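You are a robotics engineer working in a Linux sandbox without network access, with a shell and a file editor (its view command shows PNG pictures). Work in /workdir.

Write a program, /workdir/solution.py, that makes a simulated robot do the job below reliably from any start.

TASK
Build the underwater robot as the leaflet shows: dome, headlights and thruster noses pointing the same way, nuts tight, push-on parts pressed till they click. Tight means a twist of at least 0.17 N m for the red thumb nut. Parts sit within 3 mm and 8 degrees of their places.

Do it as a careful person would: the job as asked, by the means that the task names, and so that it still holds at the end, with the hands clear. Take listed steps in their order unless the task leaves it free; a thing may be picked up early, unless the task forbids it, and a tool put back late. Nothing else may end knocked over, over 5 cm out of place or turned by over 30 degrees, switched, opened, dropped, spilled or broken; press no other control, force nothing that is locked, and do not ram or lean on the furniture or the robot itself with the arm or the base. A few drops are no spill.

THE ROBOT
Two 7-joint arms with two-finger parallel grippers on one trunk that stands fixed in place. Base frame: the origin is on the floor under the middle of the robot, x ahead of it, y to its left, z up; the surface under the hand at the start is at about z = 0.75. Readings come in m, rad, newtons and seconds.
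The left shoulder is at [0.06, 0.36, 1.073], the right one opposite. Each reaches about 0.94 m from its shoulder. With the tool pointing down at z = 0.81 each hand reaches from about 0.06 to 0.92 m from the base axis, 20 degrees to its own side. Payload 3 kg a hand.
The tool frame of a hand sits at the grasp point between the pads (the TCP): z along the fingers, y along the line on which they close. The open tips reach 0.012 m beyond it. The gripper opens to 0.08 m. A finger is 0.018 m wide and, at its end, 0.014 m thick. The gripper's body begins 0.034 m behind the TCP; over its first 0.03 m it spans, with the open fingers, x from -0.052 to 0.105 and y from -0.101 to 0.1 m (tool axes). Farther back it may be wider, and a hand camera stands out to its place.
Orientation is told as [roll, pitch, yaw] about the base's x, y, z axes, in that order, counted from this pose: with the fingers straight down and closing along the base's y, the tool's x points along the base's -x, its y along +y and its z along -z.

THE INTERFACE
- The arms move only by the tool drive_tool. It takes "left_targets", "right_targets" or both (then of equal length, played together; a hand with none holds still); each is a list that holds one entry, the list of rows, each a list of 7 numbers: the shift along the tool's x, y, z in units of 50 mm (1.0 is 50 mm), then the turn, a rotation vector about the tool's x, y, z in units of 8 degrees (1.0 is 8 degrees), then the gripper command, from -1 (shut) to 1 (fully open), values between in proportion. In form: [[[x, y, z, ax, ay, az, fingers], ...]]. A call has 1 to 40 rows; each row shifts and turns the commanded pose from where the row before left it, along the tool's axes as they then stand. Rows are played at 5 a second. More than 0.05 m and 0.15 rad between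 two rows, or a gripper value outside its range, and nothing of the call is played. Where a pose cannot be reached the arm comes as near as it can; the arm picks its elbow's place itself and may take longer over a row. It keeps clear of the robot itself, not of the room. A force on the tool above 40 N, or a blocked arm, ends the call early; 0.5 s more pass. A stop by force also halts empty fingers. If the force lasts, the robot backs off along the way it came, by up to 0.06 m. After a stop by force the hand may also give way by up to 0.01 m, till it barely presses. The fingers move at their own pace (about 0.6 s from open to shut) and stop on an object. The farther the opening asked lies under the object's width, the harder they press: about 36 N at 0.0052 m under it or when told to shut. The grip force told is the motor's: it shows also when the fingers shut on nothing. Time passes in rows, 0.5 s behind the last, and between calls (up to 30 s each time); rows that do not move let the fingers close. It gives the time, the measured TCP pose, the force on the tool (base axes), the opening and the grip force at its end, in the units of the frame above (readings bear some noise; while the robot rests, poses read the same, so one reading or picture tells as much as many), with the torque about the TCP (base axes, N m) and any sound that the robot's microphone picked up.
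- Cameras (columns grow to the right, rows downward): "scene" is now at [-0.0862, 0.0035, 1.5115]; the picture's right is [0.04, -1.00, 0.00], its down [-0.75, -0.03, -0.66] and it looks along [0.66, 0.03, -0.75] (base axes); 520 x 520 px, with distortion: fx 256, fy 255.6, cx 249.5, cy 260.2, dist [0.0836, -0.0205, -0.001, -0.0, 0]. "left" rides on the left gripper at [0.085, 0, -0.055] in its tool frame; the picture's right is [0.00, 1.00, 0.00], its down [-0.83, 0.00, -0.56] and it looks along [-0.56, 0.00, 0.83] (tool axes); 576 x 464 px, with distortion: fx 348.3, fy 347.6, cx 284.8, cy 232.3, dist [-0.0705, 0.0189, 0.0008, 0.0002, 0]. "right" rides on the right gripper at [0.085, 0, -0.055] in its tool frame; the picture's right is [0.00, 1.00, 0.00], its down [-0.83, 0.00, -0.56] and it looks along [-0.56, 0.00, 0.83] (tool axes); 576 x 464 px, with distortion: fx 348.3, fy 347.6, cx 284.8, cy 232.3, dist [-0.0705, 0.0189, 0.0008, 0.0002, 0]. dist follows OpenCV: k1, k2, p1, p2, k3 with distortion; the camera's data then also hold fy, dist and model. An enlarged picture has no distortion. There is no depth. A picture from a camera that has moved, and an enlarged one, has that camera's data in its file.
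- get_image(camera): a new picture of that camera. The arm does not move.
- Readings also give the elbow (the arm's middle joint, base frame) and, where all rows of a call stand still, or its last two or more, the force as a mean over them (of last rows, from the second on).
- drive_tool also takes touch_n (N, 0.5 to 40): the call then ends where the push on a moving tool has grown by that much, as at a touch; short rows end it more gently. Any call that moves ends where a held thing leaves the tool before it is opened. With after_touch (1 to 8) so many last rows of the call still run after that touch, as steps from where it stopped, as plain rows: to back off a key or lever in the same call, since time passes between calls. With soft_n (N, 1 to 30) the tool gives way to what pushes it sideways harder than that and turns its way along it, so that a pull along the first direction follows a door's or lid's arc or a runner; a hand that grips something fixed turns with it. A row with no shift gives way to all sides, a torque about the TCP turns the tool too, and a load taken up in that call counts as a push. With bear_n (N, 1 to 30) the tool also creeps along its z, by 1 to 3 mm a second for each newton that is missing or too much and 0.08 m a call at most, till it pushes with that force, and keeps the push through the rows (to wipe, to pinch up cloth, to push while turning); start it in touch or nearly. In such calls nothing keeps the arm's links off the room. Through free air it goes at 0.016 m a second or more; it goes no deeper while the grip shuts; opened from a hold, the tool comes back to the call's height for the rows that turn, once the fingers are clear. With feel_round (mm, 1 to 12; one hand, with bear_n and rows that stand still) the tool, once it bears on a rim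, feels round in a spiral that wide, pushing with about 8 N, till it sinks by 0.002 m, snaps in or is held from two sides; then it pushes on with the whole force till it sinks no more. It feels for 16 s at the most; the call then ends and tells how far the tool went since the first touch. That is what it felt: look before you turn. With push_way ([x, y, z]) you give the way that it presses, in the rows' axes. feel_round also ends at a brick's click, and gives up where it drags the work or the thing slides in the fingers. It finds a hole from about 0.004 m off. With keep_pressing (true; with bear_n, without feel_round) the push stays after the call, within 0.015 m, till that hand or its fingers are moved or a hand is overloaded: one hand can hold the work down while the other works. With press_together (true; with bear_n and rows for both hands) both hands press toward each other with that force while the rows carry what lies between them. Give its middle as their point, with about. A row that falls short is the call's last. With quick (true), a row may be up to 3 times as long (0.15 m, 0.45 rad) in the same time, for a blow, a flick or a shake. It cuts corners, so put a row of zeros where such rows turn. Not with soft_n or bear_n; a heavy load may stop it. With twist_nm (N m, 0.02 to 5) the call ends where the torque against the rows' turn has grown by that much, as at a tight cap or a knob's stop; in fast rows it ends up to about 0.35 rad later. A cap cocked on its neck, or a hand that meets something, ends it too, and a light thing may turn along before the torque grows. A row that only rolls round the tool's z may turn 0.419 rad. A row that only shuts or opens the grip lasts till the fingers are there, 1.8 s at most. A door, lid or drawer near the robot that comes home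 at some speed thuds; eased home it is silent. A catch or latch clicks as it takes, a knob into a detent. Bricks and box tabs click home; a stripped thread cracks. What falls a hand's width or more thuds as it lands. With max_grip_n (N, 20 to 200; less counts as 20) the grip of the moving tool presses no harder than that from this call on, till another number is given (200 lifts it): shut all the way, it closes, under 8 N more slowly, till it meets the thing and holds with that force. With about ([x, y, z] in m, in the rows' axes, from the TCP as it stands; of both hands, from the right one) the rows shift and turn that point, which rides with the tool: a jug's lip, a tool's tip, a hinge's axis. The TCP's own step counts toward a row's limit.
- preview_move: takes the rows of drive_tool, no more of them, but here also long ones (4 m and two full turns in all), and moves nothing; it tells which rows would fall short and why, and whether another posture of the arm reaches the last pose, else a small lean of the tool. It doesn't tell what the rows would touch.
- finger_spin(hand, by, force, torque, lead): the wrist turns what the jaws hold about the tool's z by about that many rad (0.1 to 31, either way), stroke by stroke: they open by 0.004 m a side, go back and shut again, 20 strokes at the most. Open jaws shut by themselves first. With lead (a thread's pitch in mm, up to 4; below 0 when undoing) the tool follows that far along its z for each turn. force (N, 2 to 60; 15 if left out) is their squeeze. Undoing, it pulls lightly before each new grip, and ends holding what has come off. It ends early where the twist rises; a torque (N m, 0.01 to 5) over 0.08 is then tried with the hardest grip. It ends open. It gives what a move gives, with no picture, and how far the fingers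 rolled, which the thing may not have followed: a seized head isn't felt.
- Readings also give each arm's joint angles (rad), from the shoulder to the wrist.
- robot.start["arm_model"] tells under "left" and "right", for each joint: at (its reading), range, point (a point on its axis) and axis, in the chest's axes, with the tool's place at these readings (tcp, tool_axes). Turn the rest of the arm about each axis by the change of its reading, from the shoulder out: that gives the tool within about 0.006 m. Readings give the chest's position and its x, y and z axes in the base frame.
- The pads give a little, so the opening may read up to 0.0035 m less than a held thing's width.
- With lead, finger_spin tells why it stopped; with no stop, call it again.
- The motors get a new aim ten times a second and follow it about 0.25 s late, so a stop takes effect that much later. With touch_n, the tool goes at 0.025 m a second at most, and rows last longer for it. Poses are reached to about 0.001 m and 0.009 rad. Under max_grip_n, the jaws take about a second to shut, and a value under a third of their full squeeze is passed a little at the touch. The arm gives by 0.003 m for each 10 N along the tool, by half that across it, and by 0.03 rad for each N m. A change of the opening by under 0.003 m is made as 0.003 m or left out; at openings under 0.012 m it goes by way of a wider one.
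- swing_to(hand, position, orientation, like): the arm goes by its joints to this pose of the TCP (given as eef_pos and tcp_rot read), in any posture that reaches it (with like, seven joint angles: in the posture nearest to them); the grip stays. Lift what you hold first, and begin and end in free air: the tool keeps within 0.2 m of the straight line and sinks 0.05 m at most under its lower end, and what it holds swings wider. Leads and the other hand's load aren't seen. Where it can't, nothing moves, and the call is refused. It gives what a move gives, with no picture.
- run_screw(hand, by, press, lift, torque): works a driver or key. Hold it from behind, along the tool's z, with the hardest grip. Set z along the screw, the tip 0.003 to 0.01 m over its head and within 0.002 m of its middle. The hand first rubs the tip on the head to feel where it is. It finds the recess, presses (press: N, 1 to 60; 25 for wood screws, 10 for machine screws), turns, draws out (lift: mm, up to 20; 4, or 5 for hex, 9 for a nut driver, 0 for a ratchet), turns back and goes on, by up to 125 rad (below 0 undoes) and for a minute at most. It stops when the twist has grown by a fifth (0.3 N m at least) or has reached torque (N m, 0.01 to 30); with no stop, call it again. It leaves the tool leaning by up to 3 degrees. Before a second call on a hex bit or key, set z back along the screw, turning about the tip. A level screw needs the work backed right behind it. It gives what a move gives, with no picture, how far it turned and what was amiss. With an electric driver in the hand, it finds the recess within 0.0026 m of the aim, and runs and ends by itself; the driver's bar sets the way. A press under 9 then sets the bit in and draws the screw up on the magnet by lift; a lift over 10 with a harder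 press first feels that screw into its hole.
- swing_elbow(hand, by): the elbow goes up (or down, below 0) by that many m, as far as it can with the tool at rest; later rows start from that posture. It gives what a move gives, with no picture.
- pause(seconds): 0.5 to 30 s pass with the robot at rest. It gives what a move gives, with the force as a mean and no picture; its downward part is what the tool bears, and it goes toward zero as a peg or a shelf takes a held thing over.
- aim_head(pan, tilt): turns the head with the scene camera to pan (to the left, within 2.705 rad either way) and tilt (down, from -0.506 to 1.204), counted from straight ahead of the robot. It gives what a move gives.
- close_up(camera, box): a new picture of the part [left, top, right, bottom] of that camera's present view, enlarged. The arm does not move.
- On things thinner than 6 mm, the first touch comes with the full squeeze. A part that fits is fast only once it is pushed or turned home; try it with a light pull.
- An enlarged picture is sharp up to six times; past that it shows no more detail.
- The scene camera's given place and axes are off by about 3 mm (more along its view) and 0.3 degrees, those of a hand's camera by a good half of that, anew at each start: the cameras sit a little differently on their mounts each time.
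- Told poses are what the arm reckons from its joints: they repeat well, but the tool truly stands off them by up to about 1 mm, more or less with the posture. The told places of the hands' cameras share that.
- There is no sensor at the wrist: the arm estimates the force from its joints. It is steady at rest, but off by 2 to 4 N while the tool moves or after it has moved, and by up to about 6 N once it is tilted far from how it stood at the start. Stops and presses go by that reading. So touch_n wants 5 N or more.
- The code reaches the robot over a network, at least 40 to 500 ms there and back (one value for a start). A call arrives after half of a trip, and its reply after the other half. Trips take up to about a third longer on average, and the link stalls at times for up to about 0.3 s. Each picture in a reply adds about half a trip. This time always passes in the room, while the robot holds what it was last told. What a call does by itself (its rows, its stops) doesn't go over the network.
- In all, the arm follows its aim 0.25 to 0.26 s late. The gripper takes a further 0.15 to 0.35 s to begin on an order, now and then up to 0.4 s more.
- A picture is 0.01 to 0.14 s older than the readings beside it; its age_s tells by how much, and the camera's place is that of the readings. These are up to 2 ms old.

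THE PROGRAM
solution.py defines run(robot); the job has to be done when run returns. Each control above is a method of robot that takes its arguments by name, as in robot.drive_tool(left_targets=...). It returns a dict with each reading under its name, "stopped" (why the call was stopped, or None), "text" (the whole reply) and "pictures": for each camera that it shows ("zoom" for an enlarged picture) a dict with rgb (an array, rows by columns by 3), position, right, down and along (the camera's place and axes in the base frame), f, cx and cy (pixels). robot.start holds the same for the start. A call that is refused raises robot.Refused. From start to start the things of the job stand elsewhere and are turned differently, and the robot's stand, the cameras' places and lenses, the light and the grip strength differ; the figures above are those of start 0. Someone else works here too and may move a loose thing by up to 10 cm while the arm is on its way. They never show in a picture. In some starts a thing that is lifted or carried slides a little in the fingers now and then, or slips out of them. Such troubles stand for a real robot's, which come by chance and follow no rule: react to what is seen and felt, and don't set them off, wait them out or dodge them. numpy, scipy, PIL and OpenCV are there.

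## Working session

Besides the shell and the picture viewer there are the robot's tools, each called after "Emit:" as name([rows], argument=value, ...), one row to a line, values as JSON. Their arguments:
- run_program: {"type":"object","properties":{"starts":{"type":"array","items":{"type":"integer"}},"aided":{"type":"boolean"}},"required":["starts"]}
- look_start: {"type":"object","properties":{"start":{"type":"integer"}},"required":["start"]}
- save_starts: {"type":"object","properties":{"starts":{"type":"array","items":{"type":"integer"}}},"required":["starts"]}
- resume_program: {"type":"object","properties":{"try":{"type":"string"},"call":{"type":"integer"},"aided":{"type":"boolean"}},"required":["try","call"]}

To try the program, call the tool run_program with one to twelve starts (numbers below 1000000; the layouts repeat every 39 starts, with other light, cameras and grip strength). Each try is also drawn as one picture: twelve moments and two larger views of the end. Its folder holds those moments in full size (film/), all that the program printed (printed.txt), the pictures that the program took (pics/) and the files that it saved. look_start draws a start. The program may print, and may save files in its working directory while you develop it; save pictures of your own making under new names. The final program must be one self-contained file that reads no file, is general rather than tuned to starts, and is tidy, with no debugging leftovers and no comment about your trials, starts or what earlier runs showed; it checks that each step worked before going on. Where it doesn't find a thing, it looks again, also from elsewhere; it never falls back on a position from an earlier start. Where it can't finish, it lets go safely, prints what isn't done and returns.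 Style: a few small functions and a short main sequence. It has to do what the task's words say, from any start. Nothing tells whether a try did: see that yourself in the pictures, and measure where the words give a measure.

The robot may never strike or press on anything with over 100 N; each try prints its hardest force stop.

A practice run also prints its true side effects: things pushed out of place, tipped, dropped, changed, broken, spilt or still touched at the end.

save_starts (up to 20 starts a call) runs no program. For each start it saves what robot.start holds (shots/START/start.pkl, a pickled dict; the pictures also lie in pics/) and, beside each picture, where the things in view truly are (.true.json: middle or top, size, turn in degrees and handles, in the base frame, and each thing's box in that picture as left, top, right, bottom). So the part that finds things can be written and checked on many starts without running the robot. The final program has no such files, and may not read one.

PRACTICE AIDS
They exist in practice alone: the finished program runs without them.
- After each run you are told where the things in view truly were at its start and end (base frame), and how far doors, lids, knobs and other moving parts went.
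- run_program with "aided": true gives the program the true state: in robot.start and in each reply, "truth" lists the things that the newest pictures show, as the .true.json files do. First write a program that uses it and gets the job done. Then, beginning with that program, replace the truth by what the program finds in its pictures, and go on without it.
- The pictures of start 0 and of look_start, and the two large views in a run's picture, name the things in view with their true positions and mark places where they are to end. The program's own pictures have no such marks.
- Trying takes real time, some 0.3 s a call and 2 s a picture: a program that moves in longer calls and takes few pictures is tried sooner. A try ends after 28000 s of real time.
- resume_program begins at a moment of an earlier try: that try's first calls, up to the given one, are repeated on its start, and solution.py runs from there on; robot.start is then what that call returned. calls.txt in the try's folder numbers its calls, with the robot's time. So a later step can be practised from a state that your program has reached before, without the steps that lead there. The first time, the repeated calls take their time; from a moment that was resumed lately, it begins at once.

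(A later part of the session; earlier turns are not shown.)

Emit:
run_program(starts=[20,21,22,23,24,25,26,27,28,29])

```text
start 20: the program ran to its end; ended at 1802 s after 694 calls; force stops 0; side effects: none; picture: runs/032_start20/film.png
truly, at the start (base frame, m): vehicle frame middle [0.808, 0.08, 0.794], turned -69.0 degrees; pressure hull middle [0.903, -0.162, 0.779], turned -104.0 degrees; vehicle deck middle [0.846, 0.356, 0.767], turned -111.0 degrees; ballast weight middle [0.651, 0.018, 0.764], turned -72.0 degrees; ballast weight middle [0.812, -0.088, 0.764], turned -70.0 degrees; battery pack middle [0.764, -0.282, 0.768], turned -113.0 degrees; thruster middle [0.753, -0.116, 0.774], turned -106.0 degrees; headlight middle [0.584, -0.203, 0.769], turned -109.0 degrees; red thumb nut middle [0.633, -0.056, 0.757], turned -104.0 degrees; propeller middle [0.696, -0.107, 0.759], turned -87.0 degrees; propeller guard middle [0.651, 0.174, 0.764], turned -101.0 degrees; float middle [0.655, 0.253, 0.766], turned -114.0 degrees; float middle [0.688, 0.329, 0.766], turned -92.0 degrees; thruster middle [0.732, -0.179, 0.774], turned -72.0 degrees; headlight middle [0.644, -0.325, 0.769], turned -69.0 degrees; red thumb nut middle [0.615, -0.15, 0.757], turned -64.0 degrees
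truly, at the end (base frame, m): vehicle frame middle [0.62, 0.058, 0.794], turned -89.0 degrees; vehicle deck middle [0.619, 0.058, 0.843], turned -89.0 degrees; ballast weight middle [0.575, 0.036, 0.778], turned -40.0 degrees; thruster middle [0.574, 0.13, 0.789], turned -90.0 degrees; headlight middle [0.666, -0.019, 0.783], turned -89.0 degrees; red thumb nut middle [0.669, 0.087, 0.838], turned -144.0 degrees; propeller middle [0.574, 0.033, 0.844], turned -90.0 degrees; propeller guard middle [0.664, 0.037, 0.845], turned -89.0 degrees; float middle [0.662, 0.139, 0.847], turned 1.0 degrees; float middle [0.664, -0.021, 0.847], turned -179.0 degrees; headlight middle [0.575, -0.02, 0.783], turned -89.0 degrees; red thumb nut middle [0.569, 0.086, 0.838], turned -53.0 degrees; propeller guard middle [0.574, 0.036, 0.845], turned -149.0 degrees; float middle [0.574, 0.138, 0.847], turned -90.0 degrees; float middle [0.576, -0.022, 0.847], turned -179.0 degrees; beacon middle [0.618, 0.138, 0.855], turned -23.0 degrees

start 21: the program ran to its end; ended at 2131 s after 757 calls; force stops 0; side effects: none; picture: runs/032_start21/film.png
truly, at the start (base frame, m): vehicle frame middle [0.815, 0.063, 0.794], turned -99.0 degrees; pressure hull middle [0.903, -0.156, 0.779], turned -89.0 degrees; vehicle deck middle [0.862, 0.373, 0.767], turned -73.0 degrees; ballast weight middle [0.828, -0.1, 0.764], turned -76.0 degrees; ballast weight middle [0.827, -0.164, 0.764], turned -64.0 degrees; battery pack middle [0.818, -0.308, 0.768], turned -98.0 degrees; thruster middle [0.616, -0.036, 0.774], turned -91.0 degrees; headlight middle [0.761, -0.156, 0.769], turned -118.0 degrees; red thumb nut middle [0.596, 0.013, 0.757], turned -58.0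 degrees; propeller middle [0.676, -0.22, 0.759], turned -108.0 degrees; propeller guard middle [0.665, 0.157, 0.764], turned -73.0 degrees; float middle [0.713, 0.233, 0.766], turned -93.0 degrees; float middle [0.596, 0.262, 0.766], turned -94.0 degrees; thruster middle [0.602, -0.117, 0.774], turned -99.0 degrees; headlight middle [0.606, -0.22, 0.769], turned -87.0 degrees; red thumb nut middle [0.691, -0.094, 0.757], turned -89.0 degrees
truly, at the end (base frame, m): vehicle frame middle [0.619, 0.059, 0.794], turned -90.0 degrees; vehicle deck middle [0.617, 0.059, 0.853], turned -90.0 degrees; ballast weight middle [0.575, 0.037, 0.778], turned -31.0 degrees; ballast weight middle [0.665, 0.037, 0.778], turned 26.0 degrees; thruster middle [0.664, 0.131, 0.789], turned -90.0 degrees; headlight middle [0.664, -0.019, 0.783], turned -90.0 degrees; red thumb nut middle [0.657, -0.313, 0.757], turned -58.0 degrees; propeller middle [0.676, -0.22, 0.759], turned -108.0 degrees; propeller guard middle [0.669, 0.315, 0.764], turned -73.0 degrees; float middle [0.713, 0.233, 0.766], turned -93.0 degrees; float middle [0.596, 0.262, 0.766], turned -94.0 degrees; thruster middle [0.574, 0.132, 0.789], turned -91.0 degrees; headlight middle [0.574, -0.018, 0.783], turned -90.0 degrees; red thumb nut middle [0.626, -0.358, 0.757], turned -89.0 degrees; propeller middle [0.593, -0.296, 0.759], turned -126.0 degrees; propeller guard middle [0.685, -0.373, 0.764], turned -126.0 degrees
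Giving up: not found: frame, deck. Not fitted: deck, thumb nut, thumb nut, propeller, propeller, beacon, propeller guard, propeller guard, float, float, float, float

start 22: the program ran to its end; ended at 1779 s after 694 calls; force stops 0; side effects: none; picture: runs/032_start22/film.png
truly, at the start (base frame, m): vehicle frame middle [0.819, 0.083, 0.794], turned -83.0 degrees; pressure hull middle [0.901, -0.163, 0.779], turned -88.0 degrees; vehicle deck middle [0.839, 0.376, 0.767], turned -68.0 degrees; ballast weight middle [0.671, 0.027, 0.764], turned -81.0 degrees; ballast weight middle [0.838, -0.081, 0.764], turned -102.0 degrees; battery pack middle [0.79, -0.341, 0.768], turned -119.0 degrees; thruster middle [0.706, -0.083, 0.774], turned -122.0 degrees; headlight middle [0.589, -0.25, 0.769], turned -64.0 degrees; red thumb nut middle [0.7, -0.15, 0.757], turned -65.0 degrees; propeller middle [0.771, -0.079, 0.759], turned -74.0 degrees; propeller guard middle [0.617, 0.163, 0.764], turned -99.0 degrees; float middle [0.635, 0.259, 0.766], turned -90.0 degrees; float middle [0.648, 0.337, 0.766], turned -90.0 degrees; thruster middle [0.834, -0.229, 0.774], turned -76.0 degrees; headlight middle [0.709, -0.276, 0.769], turned -106.0 degrees; red thumb nut middle [0.576, -0.122, 0.757], turned -85.0 degrees
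truly, at the end (base frame, m): vehicle frame middle [0.644, 0.036, 0.794], turned -91.0 degrees; pressure hull middle [0.644, 0.01, 0.792], turned -91.0 degrees; vehicle deck middle [0.645, 0.036, 0.843], turned -91.0 degrees; ballast weight middle [0.599, 0.015, 0.778], turned -44.0 degrees; thruster middle [0.599, 0.109, 0.789], turned -91.0 degrees; headlight middle [0.598, -0.041, 0.783], turned -91.0 degrees; red thumb nut middle [0.694, 0.064, 0.838], turned -107.0 degrees; propeller middle [0.599, 0.012, 0.844], turned -93.0 degrees; propeller guard middle [0.689, 0.013, 0.845], turned -91.0 degrees; float middle [0.688, -0.045, 0.847], turned -91.0 degrees; float middle [0.69, 0.115, 0.847], turned -1.0 degrees; headlight middle [0.688, -0.041, 0.783], turned -91.0 degrees; red thumb nut middle [0.594, 0.065, 0.838], turned -71.0 degrees; propeller guard middle [0.599, 0.014, 0.845], turned -151.0 degrees; float middle [0.602, 0.116, 0.847], turned -91.0 degrees; float middle [0.6, -0.044, 0.847], turned 179.0 degrees

start 23: the program ran to its end; ended at 1758 s after 710 calls; force stops 0; side effects: none; picture: runs/032_start23/film.png
truly, at the start (base frame, m): vehicle frame middle [0.793, 0.064, 0.794], turned -80.0 degrees; pressure hull middle [0.858, -0.217, 0.779], turned -74.0 degrees; vehicle deck middle [0.82, 0.334, 0.767], turned -85.0 degrees; ballast weight middle [0.836, -0.097, 0.764], turned -114.0 degrees; ballast weight middle [0.885, -0.091, 0.764], turned -88.0 degrees; battery pack middle [0.669, -0.323, 0.768], turned -90.0 degrees; thruster middle [0.707, -0.093, 0.774], turned -71.0 degrees; headlight middle [0.701, -0.244, 0.769], turned -93.0 degrees; red thumb nut middle [0.589, 0.016, 0.757], turned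 -114.0 degrees; propeller middle [0.761, -0.248, 0.759], turned -70.0 degrees; propeller guard middle [0.609, 0.153, 0.764], turned -86.0 degrees; float middle [0.631, 0.249, 0.766], turned -71.0 degrees; float middle [0.679, 0.326, 0.766], turned -59.0 degrees; thruster middle [0.716, -0.164, 0.774], turned -61.0 degrees; headlight middle [0.621, -0.321, 0.769], turned -55.0 degrees; red thumb nut middle [0.601, -0.078, 0.757], turned -97.0 degrees
truly, at the end (base frame, m): vehicle frame middle [0.648, 0.022, 0.794], turned -92.0 degrees; pressure hull middle [0.647, -0.004, 0.792], turned -92.0 degrees; vehicle deck middle [0.649, 0.021, 0.843], turned -92.0 degrees; ballast weight middle [0.603, 0.002, 0.778], turned -61.0 degrees; headlight middle [0.69, -0.057, 0.783], turned -92.0 degrees; red thumb nut middle [0.599, 0.052, 0.838], turned -110.0 degrees; propeller middle [0.603, -0.002, 0.844], turned -93.0 degrees; propeller guard middle [0.603, 0.001, 0.845], turned -93.0 degrees; float middle [0.608, 0.103, 0.847], turned -93.0 degrees; float middle [0.696, 0.099, 0.847], turned -92.0 degrees; thruster middle [0.606, 0.096, 0.789], turned -92.0 degrees; headlight middle [0.6, -0.053, 0.783], turned -92.0 degrees; red thumb nut middle [0.699, 0.048, 0.838], turned 163.0 degrees; propeller middle [0.693, -0.005, 0.844], turned -93.0 degrees; propeller guard middle [0.693, -0.003, 0.845], turned -92.0 degrees; float middle [0.602, -0.057, 0.847], turned 178.0 degrees

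start 24: the program ran to its end; ended at 1676 s after 674 calls; force stops 0; side effects: none; picture: runs/032_start24/film.png
truly, at the start (base frame, m): vehicle frame middle [0.812, 0.061, 0.794], turned -96.0 degrees; pressure hull middle [0.848, -0.177, 0.779], turned -91.0 degrees; vehicle deck middle [0.908, 0.352, 0.767], turned -108.0 degrees; ballast weight middle [0.671, -0.01, 0.764], turned -85.0 degrees; ballast weight middle [0.772, -0.153, 0.764], turned -85.0 degrees; battery pack middle [0.836, -0.31, 0.768], turned -106.0 degrees; thruster middle [0.716, -0.125, 0.774], turned -83.0 degrees; headlight middle [0.733, -0.258, 0.769], turned -97.0 degrees; red thumb nut middle [0.691, -0.062, 0.757], turned -123.0 degrees; propeller middle [0.595, -0.197, 0.759], turned -62.0 degrees; propeller guard middle [0.617, 0.154, 0.764], turned -107.0 degrees; float middle [0.746, 0.231, 0.766], turned -114.0 degrees; float middle [0.676, 0.239, 0.766], turned -93.0 degrees; thruster middle [0.715, -0.179, 0.774], turned -90.0 degrees; headlight middle [0.747, -0.335, 0.769], turned -73.0 degrees; red thumb nut middle [0.611, -0.078, 0.757], turned -78.0 degrees
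truly, at the end (base frame, m): vehicle frame middle [0.641, 0.039, 0.794], turned -91.0 degrees; pressure hull middle [0.641, 0.012, 0.792], turned -91.0 degrees; vehicle deck middle [0.641, 0.039, 0.843], turned -92.0 degrees; ballast weight middle [0.596, 0.017, 0.778], turned -41.0 degrees; headlight middle [0.685, -0.04, 0.783], turned -92.0 degrees; red thumb nut middle [0.692, 0.066, 0.838], turned -139.0 degrees; propeller middle [0.595, 0.016, 0.844], turned -94.0 degrees; propeller guard middle [0.595, 0.019, 0.845], turned -91.0 degrees; float middle [0.687, 0.118, 0.847], turned -2.0 degrees; float middle [0.599, 0.12, 0.847], turned -1.0 degrees; thruster middle [0.598, 0.112, 0.789], turned -92.0 degrees; headlight middle [0.595, -0.038, 0.783], turned -92.0 degrees; red thumb nut middle [0.592, 0.068, 0.838], turned -76.0 degrees; propeller guard middle [0.685, 0.016, 0.845], turned -92.0 degrees; float middle [0.595, -0.039, 0.847], turned -92.0 degrees; float middle [0.683, -0.042, 0.847], turned 178.0 degrees

start 25: the program ran to its end; ended at 1482 s after 645 calls; force stops 0; side effects: none; picture: runs/032_start25/film.png
truly, at the start (base frame, m): vehicle frame middle [0.798, 0.072, 0.794], turned -106.0 degrees; pressure hull middle [0.922, -0.163, 0.779], turned -76.0 degrees; vehicle deck middle [0.829, 0.376, 0.767], turned -92.0 degrees; ballast weight middle [0.777, -0.087, 0.764], turned -91.0 degrees; ballast weight middle [0.828, -0.093, 0.764], turned -110.0 degrees; battery pack middle [0.88, -0.292, 0.768], turned -69.0 degrees; thruster middle [0.638, -0.027, 0.774], turned -78.0 degrees; headlight middle [0.742, -0.223, 0.769], turned -100.0 degrees; red thumb nut middle [0.729, -0.138, 0.757], turned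 -104.0 degrees; propeller middle [0.627, -0.197, 0.759], turned -98.0 degrees; propeller guard middle [0.641, 0.169, 0.764], turned -87.0 degrees; float middle [0.642, 0.244, 0.766], turned -89.0 degrees; float middle [0.605, 0.312, 0.766], turned -101.0 degrees; thruster middle [0.833, -0.206, 0.774], turned -62.0 degrees; headlight middle [0.581, -0.242, 0.769], turned -89.0 degrees; red thumb nut middle [0.623, -0.13, 0.757], turned -117.0 degrees
truly, at the end (base frame, m): vehicle frame middle [0.637, 0.038, 0.794], turned -90.0 degrees; pressure hull middle [0.637, 0.012, 0.792], turned -90.0 degrees; vehicle deck middle [0.637, 0.037, 0.843], turned -90.0 degrees; ballast weight middle [0.592, 0.016, 0.778], turned -81.0 degrees; thruster middle [0.593, 0.111, 0.789], turned -91.0 degrees; headlight middle [0.592, -0.039, 0.783], turned -90.0 degrees; red thumb nut middle [0.688, 0.066, 0.838], turned -165.0 degrees; propeller middle [0.592, 0.013, 0.844], turned -96.0 degrees; propeller guard middle [0.682, 0.015, 0.845], turned -90.0 degrees; float middle [0.681, -0.043, 0.847], turned -90.0 degrees; float middle [0.682, 0.117, 0.847], turned -91.0 degrees; headlight middle [0.682, -0.04, 0.783], turned -89.0 degrees; red thumb nut middle [0.588, 0.066, 0.838], turned -118.0 degrees; propeller guard middle [0.592, 0.016, 0.845], turned 29.0 degrees; float middle [0.594, 0.118, 0.847], turned 0.0 degrees; float middle [0.593, -0.042, 0.847], turned 180.0 degrees

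start 26: the program ran to its end; ended at 1952 s after 816 calls; force stops 0; side effects: none; picture: runs/032_start26/film.png
truly, at the start (base frame, m): vehicle frame middle [0.796, 0.068, 0.794], turned -79.0 degrees; pressure hull middle [0.863, -0.213, 0.779], turned -96.0 degrees; vehicle deck middle [0.845, 0.353, 0.767], turned -84.0 degrees; ballast weight middle [0.794, -0.105, 0.764], turned -94.0 degrees; ballast weight middle [0.798, -0.175, 0.764], turned -81.0 degrees; battery pack middle [0.789, -0.29, 0.768], turned -102.0 degrees; thruster middle [0.662, -0.02, 0.774], turned -69.0 degrees; headlight middle [0.738, -0.257, 0.769], turned -93.0 degrees; red thumb nut middle [0.743, -0.086, 0.757], turned -80.0 degrees; propeller middle [0.594, -0.172, 0.759], turned -101.0 degrees; propeller guard middle [0.623, 0.198, 0.764], turned -74.0 degrees; float middle [0.697, 0.238, 0.766], turned -71.0 degrees; float middle [0.676, 0.321, 0.766], turned -87.0 degrees; thruster middle [0.698, -0.134, 0.774], turned -87.0 degrees; headlight middle [0.582, -0.263, 0.769], turned -73.0 degrees; red thumb nut middle [0.589, -0.11, 0.757], turned -103.0 degrees
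truly, at the end (base frame, m): vehicle frame middle [0.623, 0.059, 0.794], turned -91.0 degrees; vehicle deck middle [0.624, 0.058, 0.843], turned -92.0 degrees; ballast weight middle [0.578, 0.037, 0.778], turned -32.0 degrees; headlight middle [0.577, -0.018, 0.783], turned -93.0 degrees; red thumb nut middle [0.674, 0.086, 0.838], turned -158.0 degrees; propeller guard middle [0.578, 0.037, 0.845], turned -36.0 degrees; float middle [0.582, 0.139, 0.847], turned -2.0 degrees; float middle [0.67, 0.137, 0.847], turned -2.0 degrees; thruster middle [0.58, 0.132, 0.789], turned -91.0 degrees; headlight middle [0.666, -0.02, 0.783], turned -92.0 degrees; red thumb nut middle [0.574, 0.088, 0.838], turned -108.0 degrees; propeller middle [0.578, 0.035, 0.844], turned -92.0 degrees; propeller guard middle [0.668, 0.035, 0.845], turned 88.0 degrees; float middle [0.577, -0.021, 0.847], turned 178.0 degrees; float middle [0.665, -0.023, 0.847], turned 178.0 degrees; beacon middle [0.626, 0.138, 0.855], turned 0.0 degrees

start 27: the program ran to its end; ended at 2039 s after 738 calls; force stops 0; side effects: none; picture: runs/032_start27/film.png
truly, at the start (base frame, m): vehicle frame middle [0.822, 0.082, 0.794], turned -91.0 degrees; pressure hull middle [0.858, -0.131, 0.779], turned -79.0 degrees; vehicle deck middle [0.821, 0.356, 0.767], turned -91.0 degrees; ballast weight middle [0.773, -0.095, 0.764], turned -84.0 degrees; ballast weight middle [0.682, -0.034, 0.764], turned -82.0 degrees; battery pack middle [0.777, -0.32, 0.768], turned -63.0 degrees; thruster middle [0.723, -0.082, 0.774], turned -94.0 degrees; headlight middle [0.739, -0.21, 0.769], turned -78.0 degrees; red thumb nut middle [0.64, -0.026, 0.757], turned -84.0 degrees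; propeller middle [0.611, -0.081, 0.759], turned -64.0 degrees; propeller guard middle [0.659, 0.157, 0.764], turned -99.0 degrees; float middle [0.64, 0.226, 0.766], turned -96.0 degrees; float middle [0.648, 0.309, 0.766], turned -59.0 degrees; thruster middle [0.597, -0.151, 0.774], turned -73.0 degrees; headlight middle [0.598, -0.255, 0.769], turned -60.0 degrees; red thumb nut middle [0.672, -0.089, 0.757], turned -103.0 degrees
truly, at the end (base frame, m): vehicle frame middle [0.652, 0.019, 0.794], turned -90.0 degrees; pressure hull middle [0.652, -0.007, 0.792], turned -90.0 degrees; vehicle deck middle [0.652, 0.018, 0.843], turned -90.0 degrees; ballast weight middle [0.607, -0.003, 0.778], turned -54.0 degrees; headlight middle [0.697, -0.058, 0.783], turned -90.0 degrees; red thumb nut middle [0.702, 0.047, 0.838], turned -130.0 degrees; propeller middle [0.607, -0.007, 0.844], turned -90.0 degrees; propeller guard middle [0.697, -0.004, 0.845], turned -150.0 degrees; float middle [0.696, -0.062, 0.847], turned -90.0 degrees; float middle [0.608, 0.098, 0.847], turned -90.0 degrees; thruster middle [0.607, 0.091, 0.789], turned -90.0 degrees; headlight middle [0.607, -0.059, 0.783], turned -90.0 degrees; red thumb nut middle [0.602, 0.047, 0.838], turned -93.0 degrees; propeller guard middle [0.607, -0.004, 0.845], turned 150.0 degrees; float middle [0.696, 0.098, 0.847], turned -1.0 degrees; float middle [0.608, -0.062, 0.847], turned -90.0 degrees

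start 28: the program ran to its end; ended at 1716 s after 737 calls; force stops 0; side effects: none; picture: runs/032_start28/film.png
truly, at the start (base frame, m): vehicle frame middle [0.805, 0.068, 0.794], turned -97.0 degrees; pressure hull middle [0.918, -0.189, 0.779], turned -98.0 degrees; vehicle deck middle [0.843, 0.334, 0.767], turned -103.0 degrees; ballast weight middle [0.667, -0.018, 0.764], turned -96.0 degrees; ballast weight middle [0.767, -0.111, 0.764], turned -110.0 degrees; battery pack middle [0.779, -0.266, 0.768], turned -70.0 degrees; thruster middle [0.596, 0.014, 0.774], turned -78.0 degrees; headlight middle [0.706, -0.256, 0.769], turned -118.0 degrees; red thumb nut middle [0.604, -0.063, 0.757], turned -68.0 degrees; propeller middle [0.585, -0.217, 0.759], turned -106.0 degrees; propeller guard middle [0.638, 0.149, 0.764], turned -80.0 degrees; float middle [0.613, 0.229, 0.766], turned -64.0 degrees; float middle [0.628, 0.331, 0.766], turned -88.0 degrees; thruster middle [0.713, -0.104, 0.774], turned -98.0 degrees; headlight middle [0.716, -0.206, 0.769], turned -84.0 degrees; red thumb nut middle [0.585, -0.118, 0.757], turned -73.0 degrees
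truly, at the end (base frame, m): vehicle frame middle [0.622, 0.059, 0.794], turned -89.0 degrees; vehicle deck middle [0.622, 0.059, 0.843], turned -89.0 degrees; ballast weight middle [0.578, 0.037, 0.778], turned -65.0 degrees; thruster middle [0.576, 0.131, 0.789], turned -90.0 degrees; headlight middle [0.668, -0.018, 0.783], turned -89.0 degrees; red thumb nut middle [0.671, 0.088, 0.838], turned -78.0 degrees; propeller guard middle [0.667, 0.038, 0.845], turned -90.0 degrees; float middle [0.577, 0.139, 0.847], turned 1.0 degrees; float middle [0.665, 0.14, 0.847], turned 1.0 degrees; headlight middle [0.578, -0.019, 0.783], turned -90.0 degrees; red thumb nut middle [0.571, 0.087, 0.838], turned -72.0 degrees; propeller middle [0.577, 0.034, 0.844], turned -90.0 degrees; propeller guard middle [0.577, 0.037, 0.845], turned -148.0 degrees; float middle [0.579, -0.021, 0.847], turned -180.0 degrees; float middle [0.667, -0.02, 0.847], turned -179.0 degrees; beacon middle [0.621, 0.139, 0.855], turned -10.0 degrees

start 29: the program ran to its end; ended at 2071 s after 792 calls; force stops 1, the hardest at 40 N; side effects: none; picture: runs/032_start29/film.png
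truly, at the start (base frame, m): vehicle frame middle [0.803, 0.086, 0.794], turned -92.0 degrees; pressure hull middle [0.854, -0.161, 0.779], turned -79.0 degrees; vehicle deck middle [0.869, 0.376, 0.767], turned -84.0 degrees; ballast weight middle [0.787, -0.078, 0.764], turned -97.0 degrees; ballast weight middle [0.774, -0.133, 0.764], turned -82.0 degrees; battery pack middle [0.821, -0.322, 0.768], turned -94.0 degrees; thruster middle [0.675, -0.028, 0.774], turned -57.0 degrees; headlight middle [0.59, -0.175, 0.769], turned -111.0 degrees; red thumb nut middle [0.739, -0.08, 0.757], turned -64.0 degrees; propeller middle [0.649, -0.138, 0.759], turned -96.0 degrees; propeller guard middle [0.655, 0.15, 0.764], turned -105.0 degrees; float middle [0.65, 0.232, 0.766], turned -53.0 degrees; float middle [0.718, 0.33, 0.766], turned -67.0 degrees; thruster middle [0.716, -0.152, 0.774], turned -84.0 degrees; headlight middle [0.714, -0.216, 0.769], turned -114.0 degrees; red thumb nut middle [0.59, -0.1, 0.757], turned -95.0 degrees
truly, at the end (base frame, m): vehicle frame middle [0.618, 0.06, 0.794], turned -90.0 degrees; vehicle deck middle [0.618, 0.06, 0.843], turned -90.0 degrees; ballast weight middle [0.574, 0.038, 0.778], turned -8.0 degrees; headlight middle [0.663, -0.017, 0.783], turned -91.0 degrees; red thumb nut middle [0.669, 0.088, 0.838], turned -132.0 degrees; propeller middle [0.663, 0.035, 0.844], turned -94.0 degrees; propeller guard middle [0.573, 0.038, 0.845], turned 90.0 degrees; float middle [0.575, 0.14, 0.847], turned 0.0 degrees; float middle [0.574, -0.02, 0.847], turned -180.0 degrees; thruster middle [0.574, 0.133, 0.789], turned -91.0 degrees; headlight middle [0.573, -0.017, 0.783], turned -90.0 degrees; red thumb nut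 middle [0.569, 0.089, 0.838], turned -80.0 degrees; propeller middle [0.573, 0.036, 0.844], turned -92.0 degrees; propeller guard middle [0.663, 0.038, 0.845], turned 32.0 degrees; float middle [0.663, 0.14, 0.847], turned -90.0 degrees; float middle [0.662, -0.02, 0.847], turned 180.0 degrees
```

View /workdir/runs/032_start21/film.png

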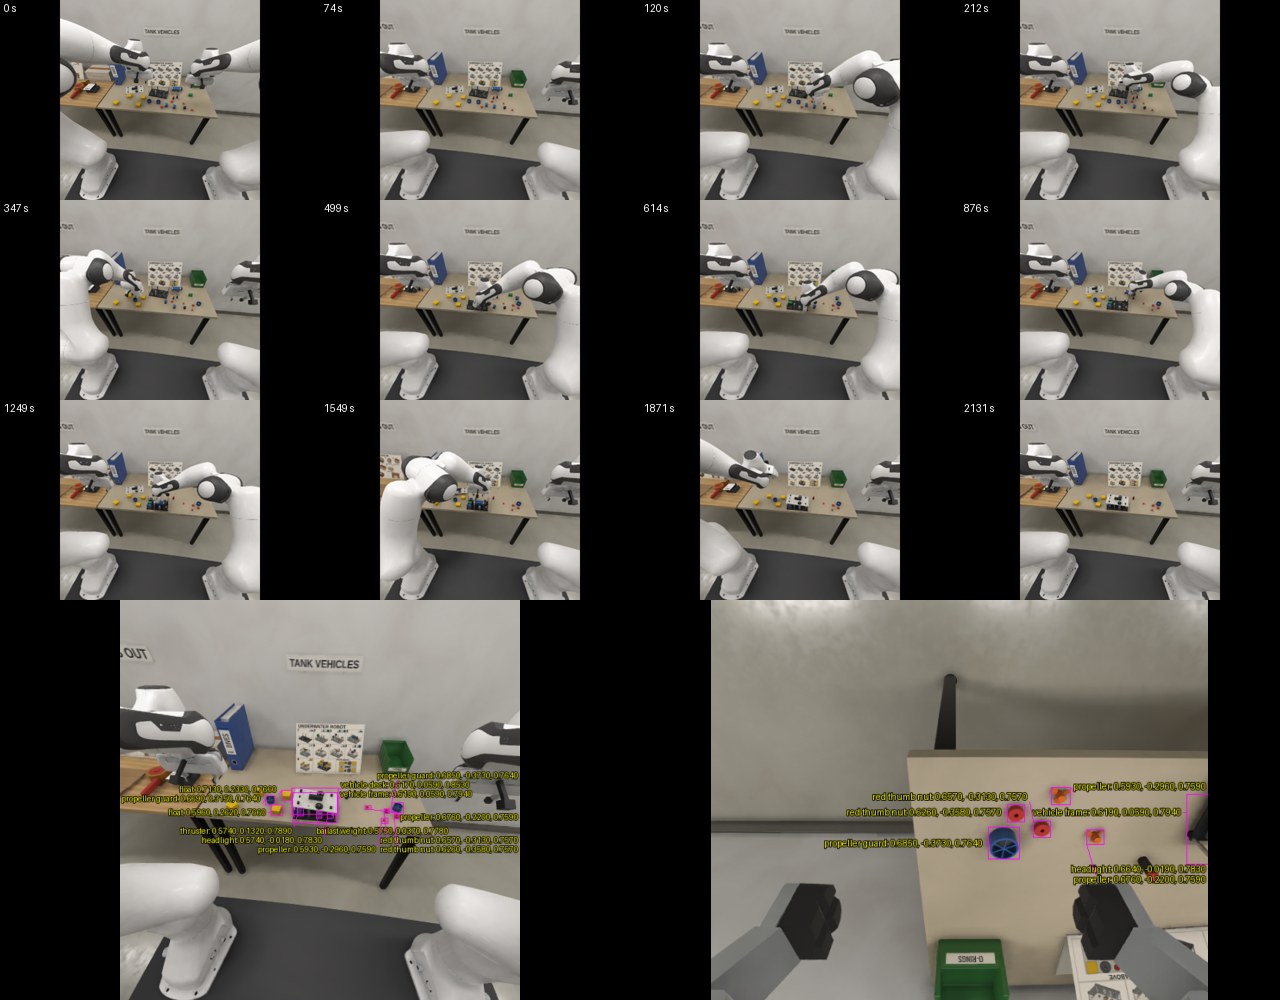

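```bash
cd /workdir && ls runs/032_start21 runs/032_start21/pics | head -30; ls runs/032_start21/pics | wc -l; cut -c1-200 runs/032_start21/calls.txt | sed -n '1,5p;380,400p'
```

```text
runs/032_start21:
calls.txt
film
film.png
pics
printed.txt
solution.py

runs/032_start21/pics:
000_left.json
000_left.png
000_right.json
000_right.png
000_scene.json
000_scene.png
006_right.json
006_right.png
010_right.json
010_right.png
017_left.json
017_left.png
021_left.json
021_left.png
028_right.json
028_right.png
032_right.json
032_right.png
036_right.json
036_right.png
040_right.json
342
1 2.9 s drive_tool
2 3.7 s swing_to
3 10.8 s drive_tool
4 12.0 s pause
5 12.2 s get_image
380 916.3 s pause
381 916.4 s get_image
382 936.2 s drive_tool
383 937.4 s swing_to
384 941.4 s drive_tool
385 942.6 s pause
386 942.7 s get_image
387 947.7 s drive_tool
388 948.9 s pause
389 949.0 s get_image
390 956.9 s drive_tool
391 958.1 s pause
392 958.2 s get_image
393 993.9 s drive_tool
394 995.1 s pause
395 995.2 s get_image
396 996.6 s drive_tool
397 998.6 s drive_tool
398 1000.3 s drive_tool
399 1002.1 s drive_tool
400 1006.8 s drive_tool
```

```bash
cd /workdir && cat > /tmp/sheet.py <<'E'
import sys,glob,cv2,numpy as np,os
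d,a,b,out=sys.argv[1],int(sys.argv[2]),int(sys.argv[3]),sys.argv[4]
fs=[f for f in sorted(glob.glob(f'/workdir/runs/{d}/pics/*.png')) if a<=int(os.path.basename(f).split('_')[0])<=b]
w=int(sys.argv[5]) if len(sys.argv)>5 else 288
ims=[]
for f in fs:
    im=cv2.resize(cv2.imread(f),(w,int(w*464/576)),interpolation=cv2.INTER_AREA)
    cv2.putText(im,os.path.basename(f)[:-4],(3,14),0,0.5,(0,255,255),2); ims.append(im)
n=max(1,1728//w)
while len(ims)%n: ims.append(np.zeros_like(ims[0]))
cv2.imwrite(out,np.vstack([np.hstack(ims[i:i+n]) for i in range(0,len(ims),n)])); print(len(fs))
E
python3 /tmp/sheet.py 032_start21 560 760 /tmp/s1.png; python3 /tmp/sheet.py 032_start21 330 560 /tmp/s0.png; awk '$1>=560' runs/032_start21/calls.txt | awk '{printf "%s:%s:%s ", $1,$2,substr($4,1,5)}'
```

```text
48
50
560:1455.3:drive 561:1456.5:swing 562:1463.7:drive 563:1464.9:pause 564:1465.0:get_i 565:1467.6:drive 566:1468.9:pause 567:1469.0:get_i 568:1484.5:drive 569:1485.7:pause 570:1485.8:get_i 571:1489.9:drive 572:1491.2:pause 573:1491.3:get_i 574:1492.8:drive 575:1495.3:drive 576:1499.2:drive 577:1500.7:swing 578:1507.8:drive 579:1509.1:pause 580:1509.2:get_i 581:1511.8:drive 582:1513.0:pause 583:1513.1:get_i 584:1520.4:drive 585:1521.6:swing 586:1528.8:drive 587:1530.0:pause 588:1530.1:get_i 589:1532.7:drive 590:1533.9:pause 591:1534.0:get_i 592:1549.2:drive 593:1550.4:pause 594:1550.6:get_i 595:1554.4:drive 596:1555.7:pause 597:1555.8:get_i 598:1557.2:drive 599:1559.3:drive 600:1561.2:drive 601:1566.7:drive 602:1568.0:pause 603:1568.1:get_i 604:1574.1:drive 605:1575.3:pause 606:1578.3:drive 607:1580.4:drive 608:1581.6:drive 609:1582.4:drive 610:1583.7:pause 611:1583.8:get_i 612:1595.2:drive 613:1596.9:swing 614:1604.1:drive 615:1605.3:pause 616:1605.4:get_i 617:1608.0:drive 618:1609.2:pause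 619:1609.3:get_i 620:1616.7:drive 621:1617.8:swing 622:1625.4:drive 623:1626.7:pause 624:1626.8:get_i 625:1629.3:drive 626:1630.5:pause 627:1630.7:get_i 628:1665.7:drive 629:1666.8:swing 630:1673.9:drive 631:1675.1:pause 632:1675.2:get_i 633:1677.8:drive 634:1679.0:pause 635:1679.1:get_i 636:1686.4:drive 637:1687.5:swing 638:1694.7:drive 639:1696.0:pause 640:1696.1:get_i 641:1698.6:drive 642:1699.8:pause 643:1699.9:get_i 644:1709.3:drive 645:1710.1:swing 646:1717.2:drive 647:1718.4:pause 648:1718.5:get_i 649:1721.1:drive 650:1722.3:pause 651:1722.4:get_i 652:1729.7:drive 653:1730.9:swing 654:1738.0:drive 655:1739.2:pause 656:1739.4:get_i 657:1741.9:drive 658:1743.2:pause 659:1743.3:get_i 660:1774.5:drive 661:1775.7:swing 662:1782.9:drive 663:1784.1:pause 664:1784.3:get_i 665:1786.8:drive 666:1788.0:pause 667:1788.2:get_i 668:1795.4:drive 669:1796.6:swing 670:1803.7:drive 671:1805.0:pause 672:1805.1:get_i 673:1807.6:drive 674:1808.8:pause 675:1809.0:get_i 676:1842.5:drive 677:1843.5:swing 678:1850.8:drive 679:1852.0:pause 680:1852.1:get_i 681:1854.7:drive 682:1855.9:pause 683:1856.0:get_i 684:1863.3:drive 685:1864.4:swing 686:1871.5:drive 687:1872.7:pause 688:1872.9:get_i 689:1875.5:drive 690:1876.7:pause 691:1876.8:get_i 692:1887.6:drive 693:1888.4:swing 694:1895.6:drive 695:1896.8:pause 696:1896.9:get_i 697:1899.5:drive 698:1900.7:pause 699:1900.9:get_i 700:1908.2:drive 701:1909.4:swing 702:1916.5:drive 703:1917.8:pause 704:1917.9:get_i 705:1920.4:drive 706:1921.7:pause 707:1921.8:get_i 708:1953.0:drive 709:1954.1:swing 710:1961.2:drive 711:1962.5:pause 712:1962.6:get_i 713:1965.2:drive 714:1966.4:pause 715:1966.5:get_i 716:1973.8:drive 717:1975.0:swing 718:1982.2:drive 719:1983.4:pause 720:1983.5:get_i 721:1986.1:drive 722:1987.3:pause 723:1987.5:get_i 724:2021.1:drive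 725:2022.2:swing 726:2029.3:drive 727:2030.5:pause 728:2030.6:get_i 729:2033.2:drive 730:2034.4:pause 731:2034.5:get_i 732:2041.8:drive 733:2042.9:swing 734:2050.1:drive 735:2051.3:pause 736:2051.4:get_i 737:2053.9:drive 738:2055.2:pause 739:2055.3:get_i 740:2066.1:drive 741:2067.0:swing 742:2074.1:drive 743:2075.3:pause 744:2075.5:get_i 745:2078.0:drive 746:2079.2:pause 747:2079.3:get_i 748:2086.6:drive 749:2087.8:swing 750:2094.9:drive 751:2096.2:pause 752:2096.3:get_i 753:2099.1:drive 754:2100.3:pause 755:2100.4:get_i 756:2129.8:drive 757:2131.0:swing 
```

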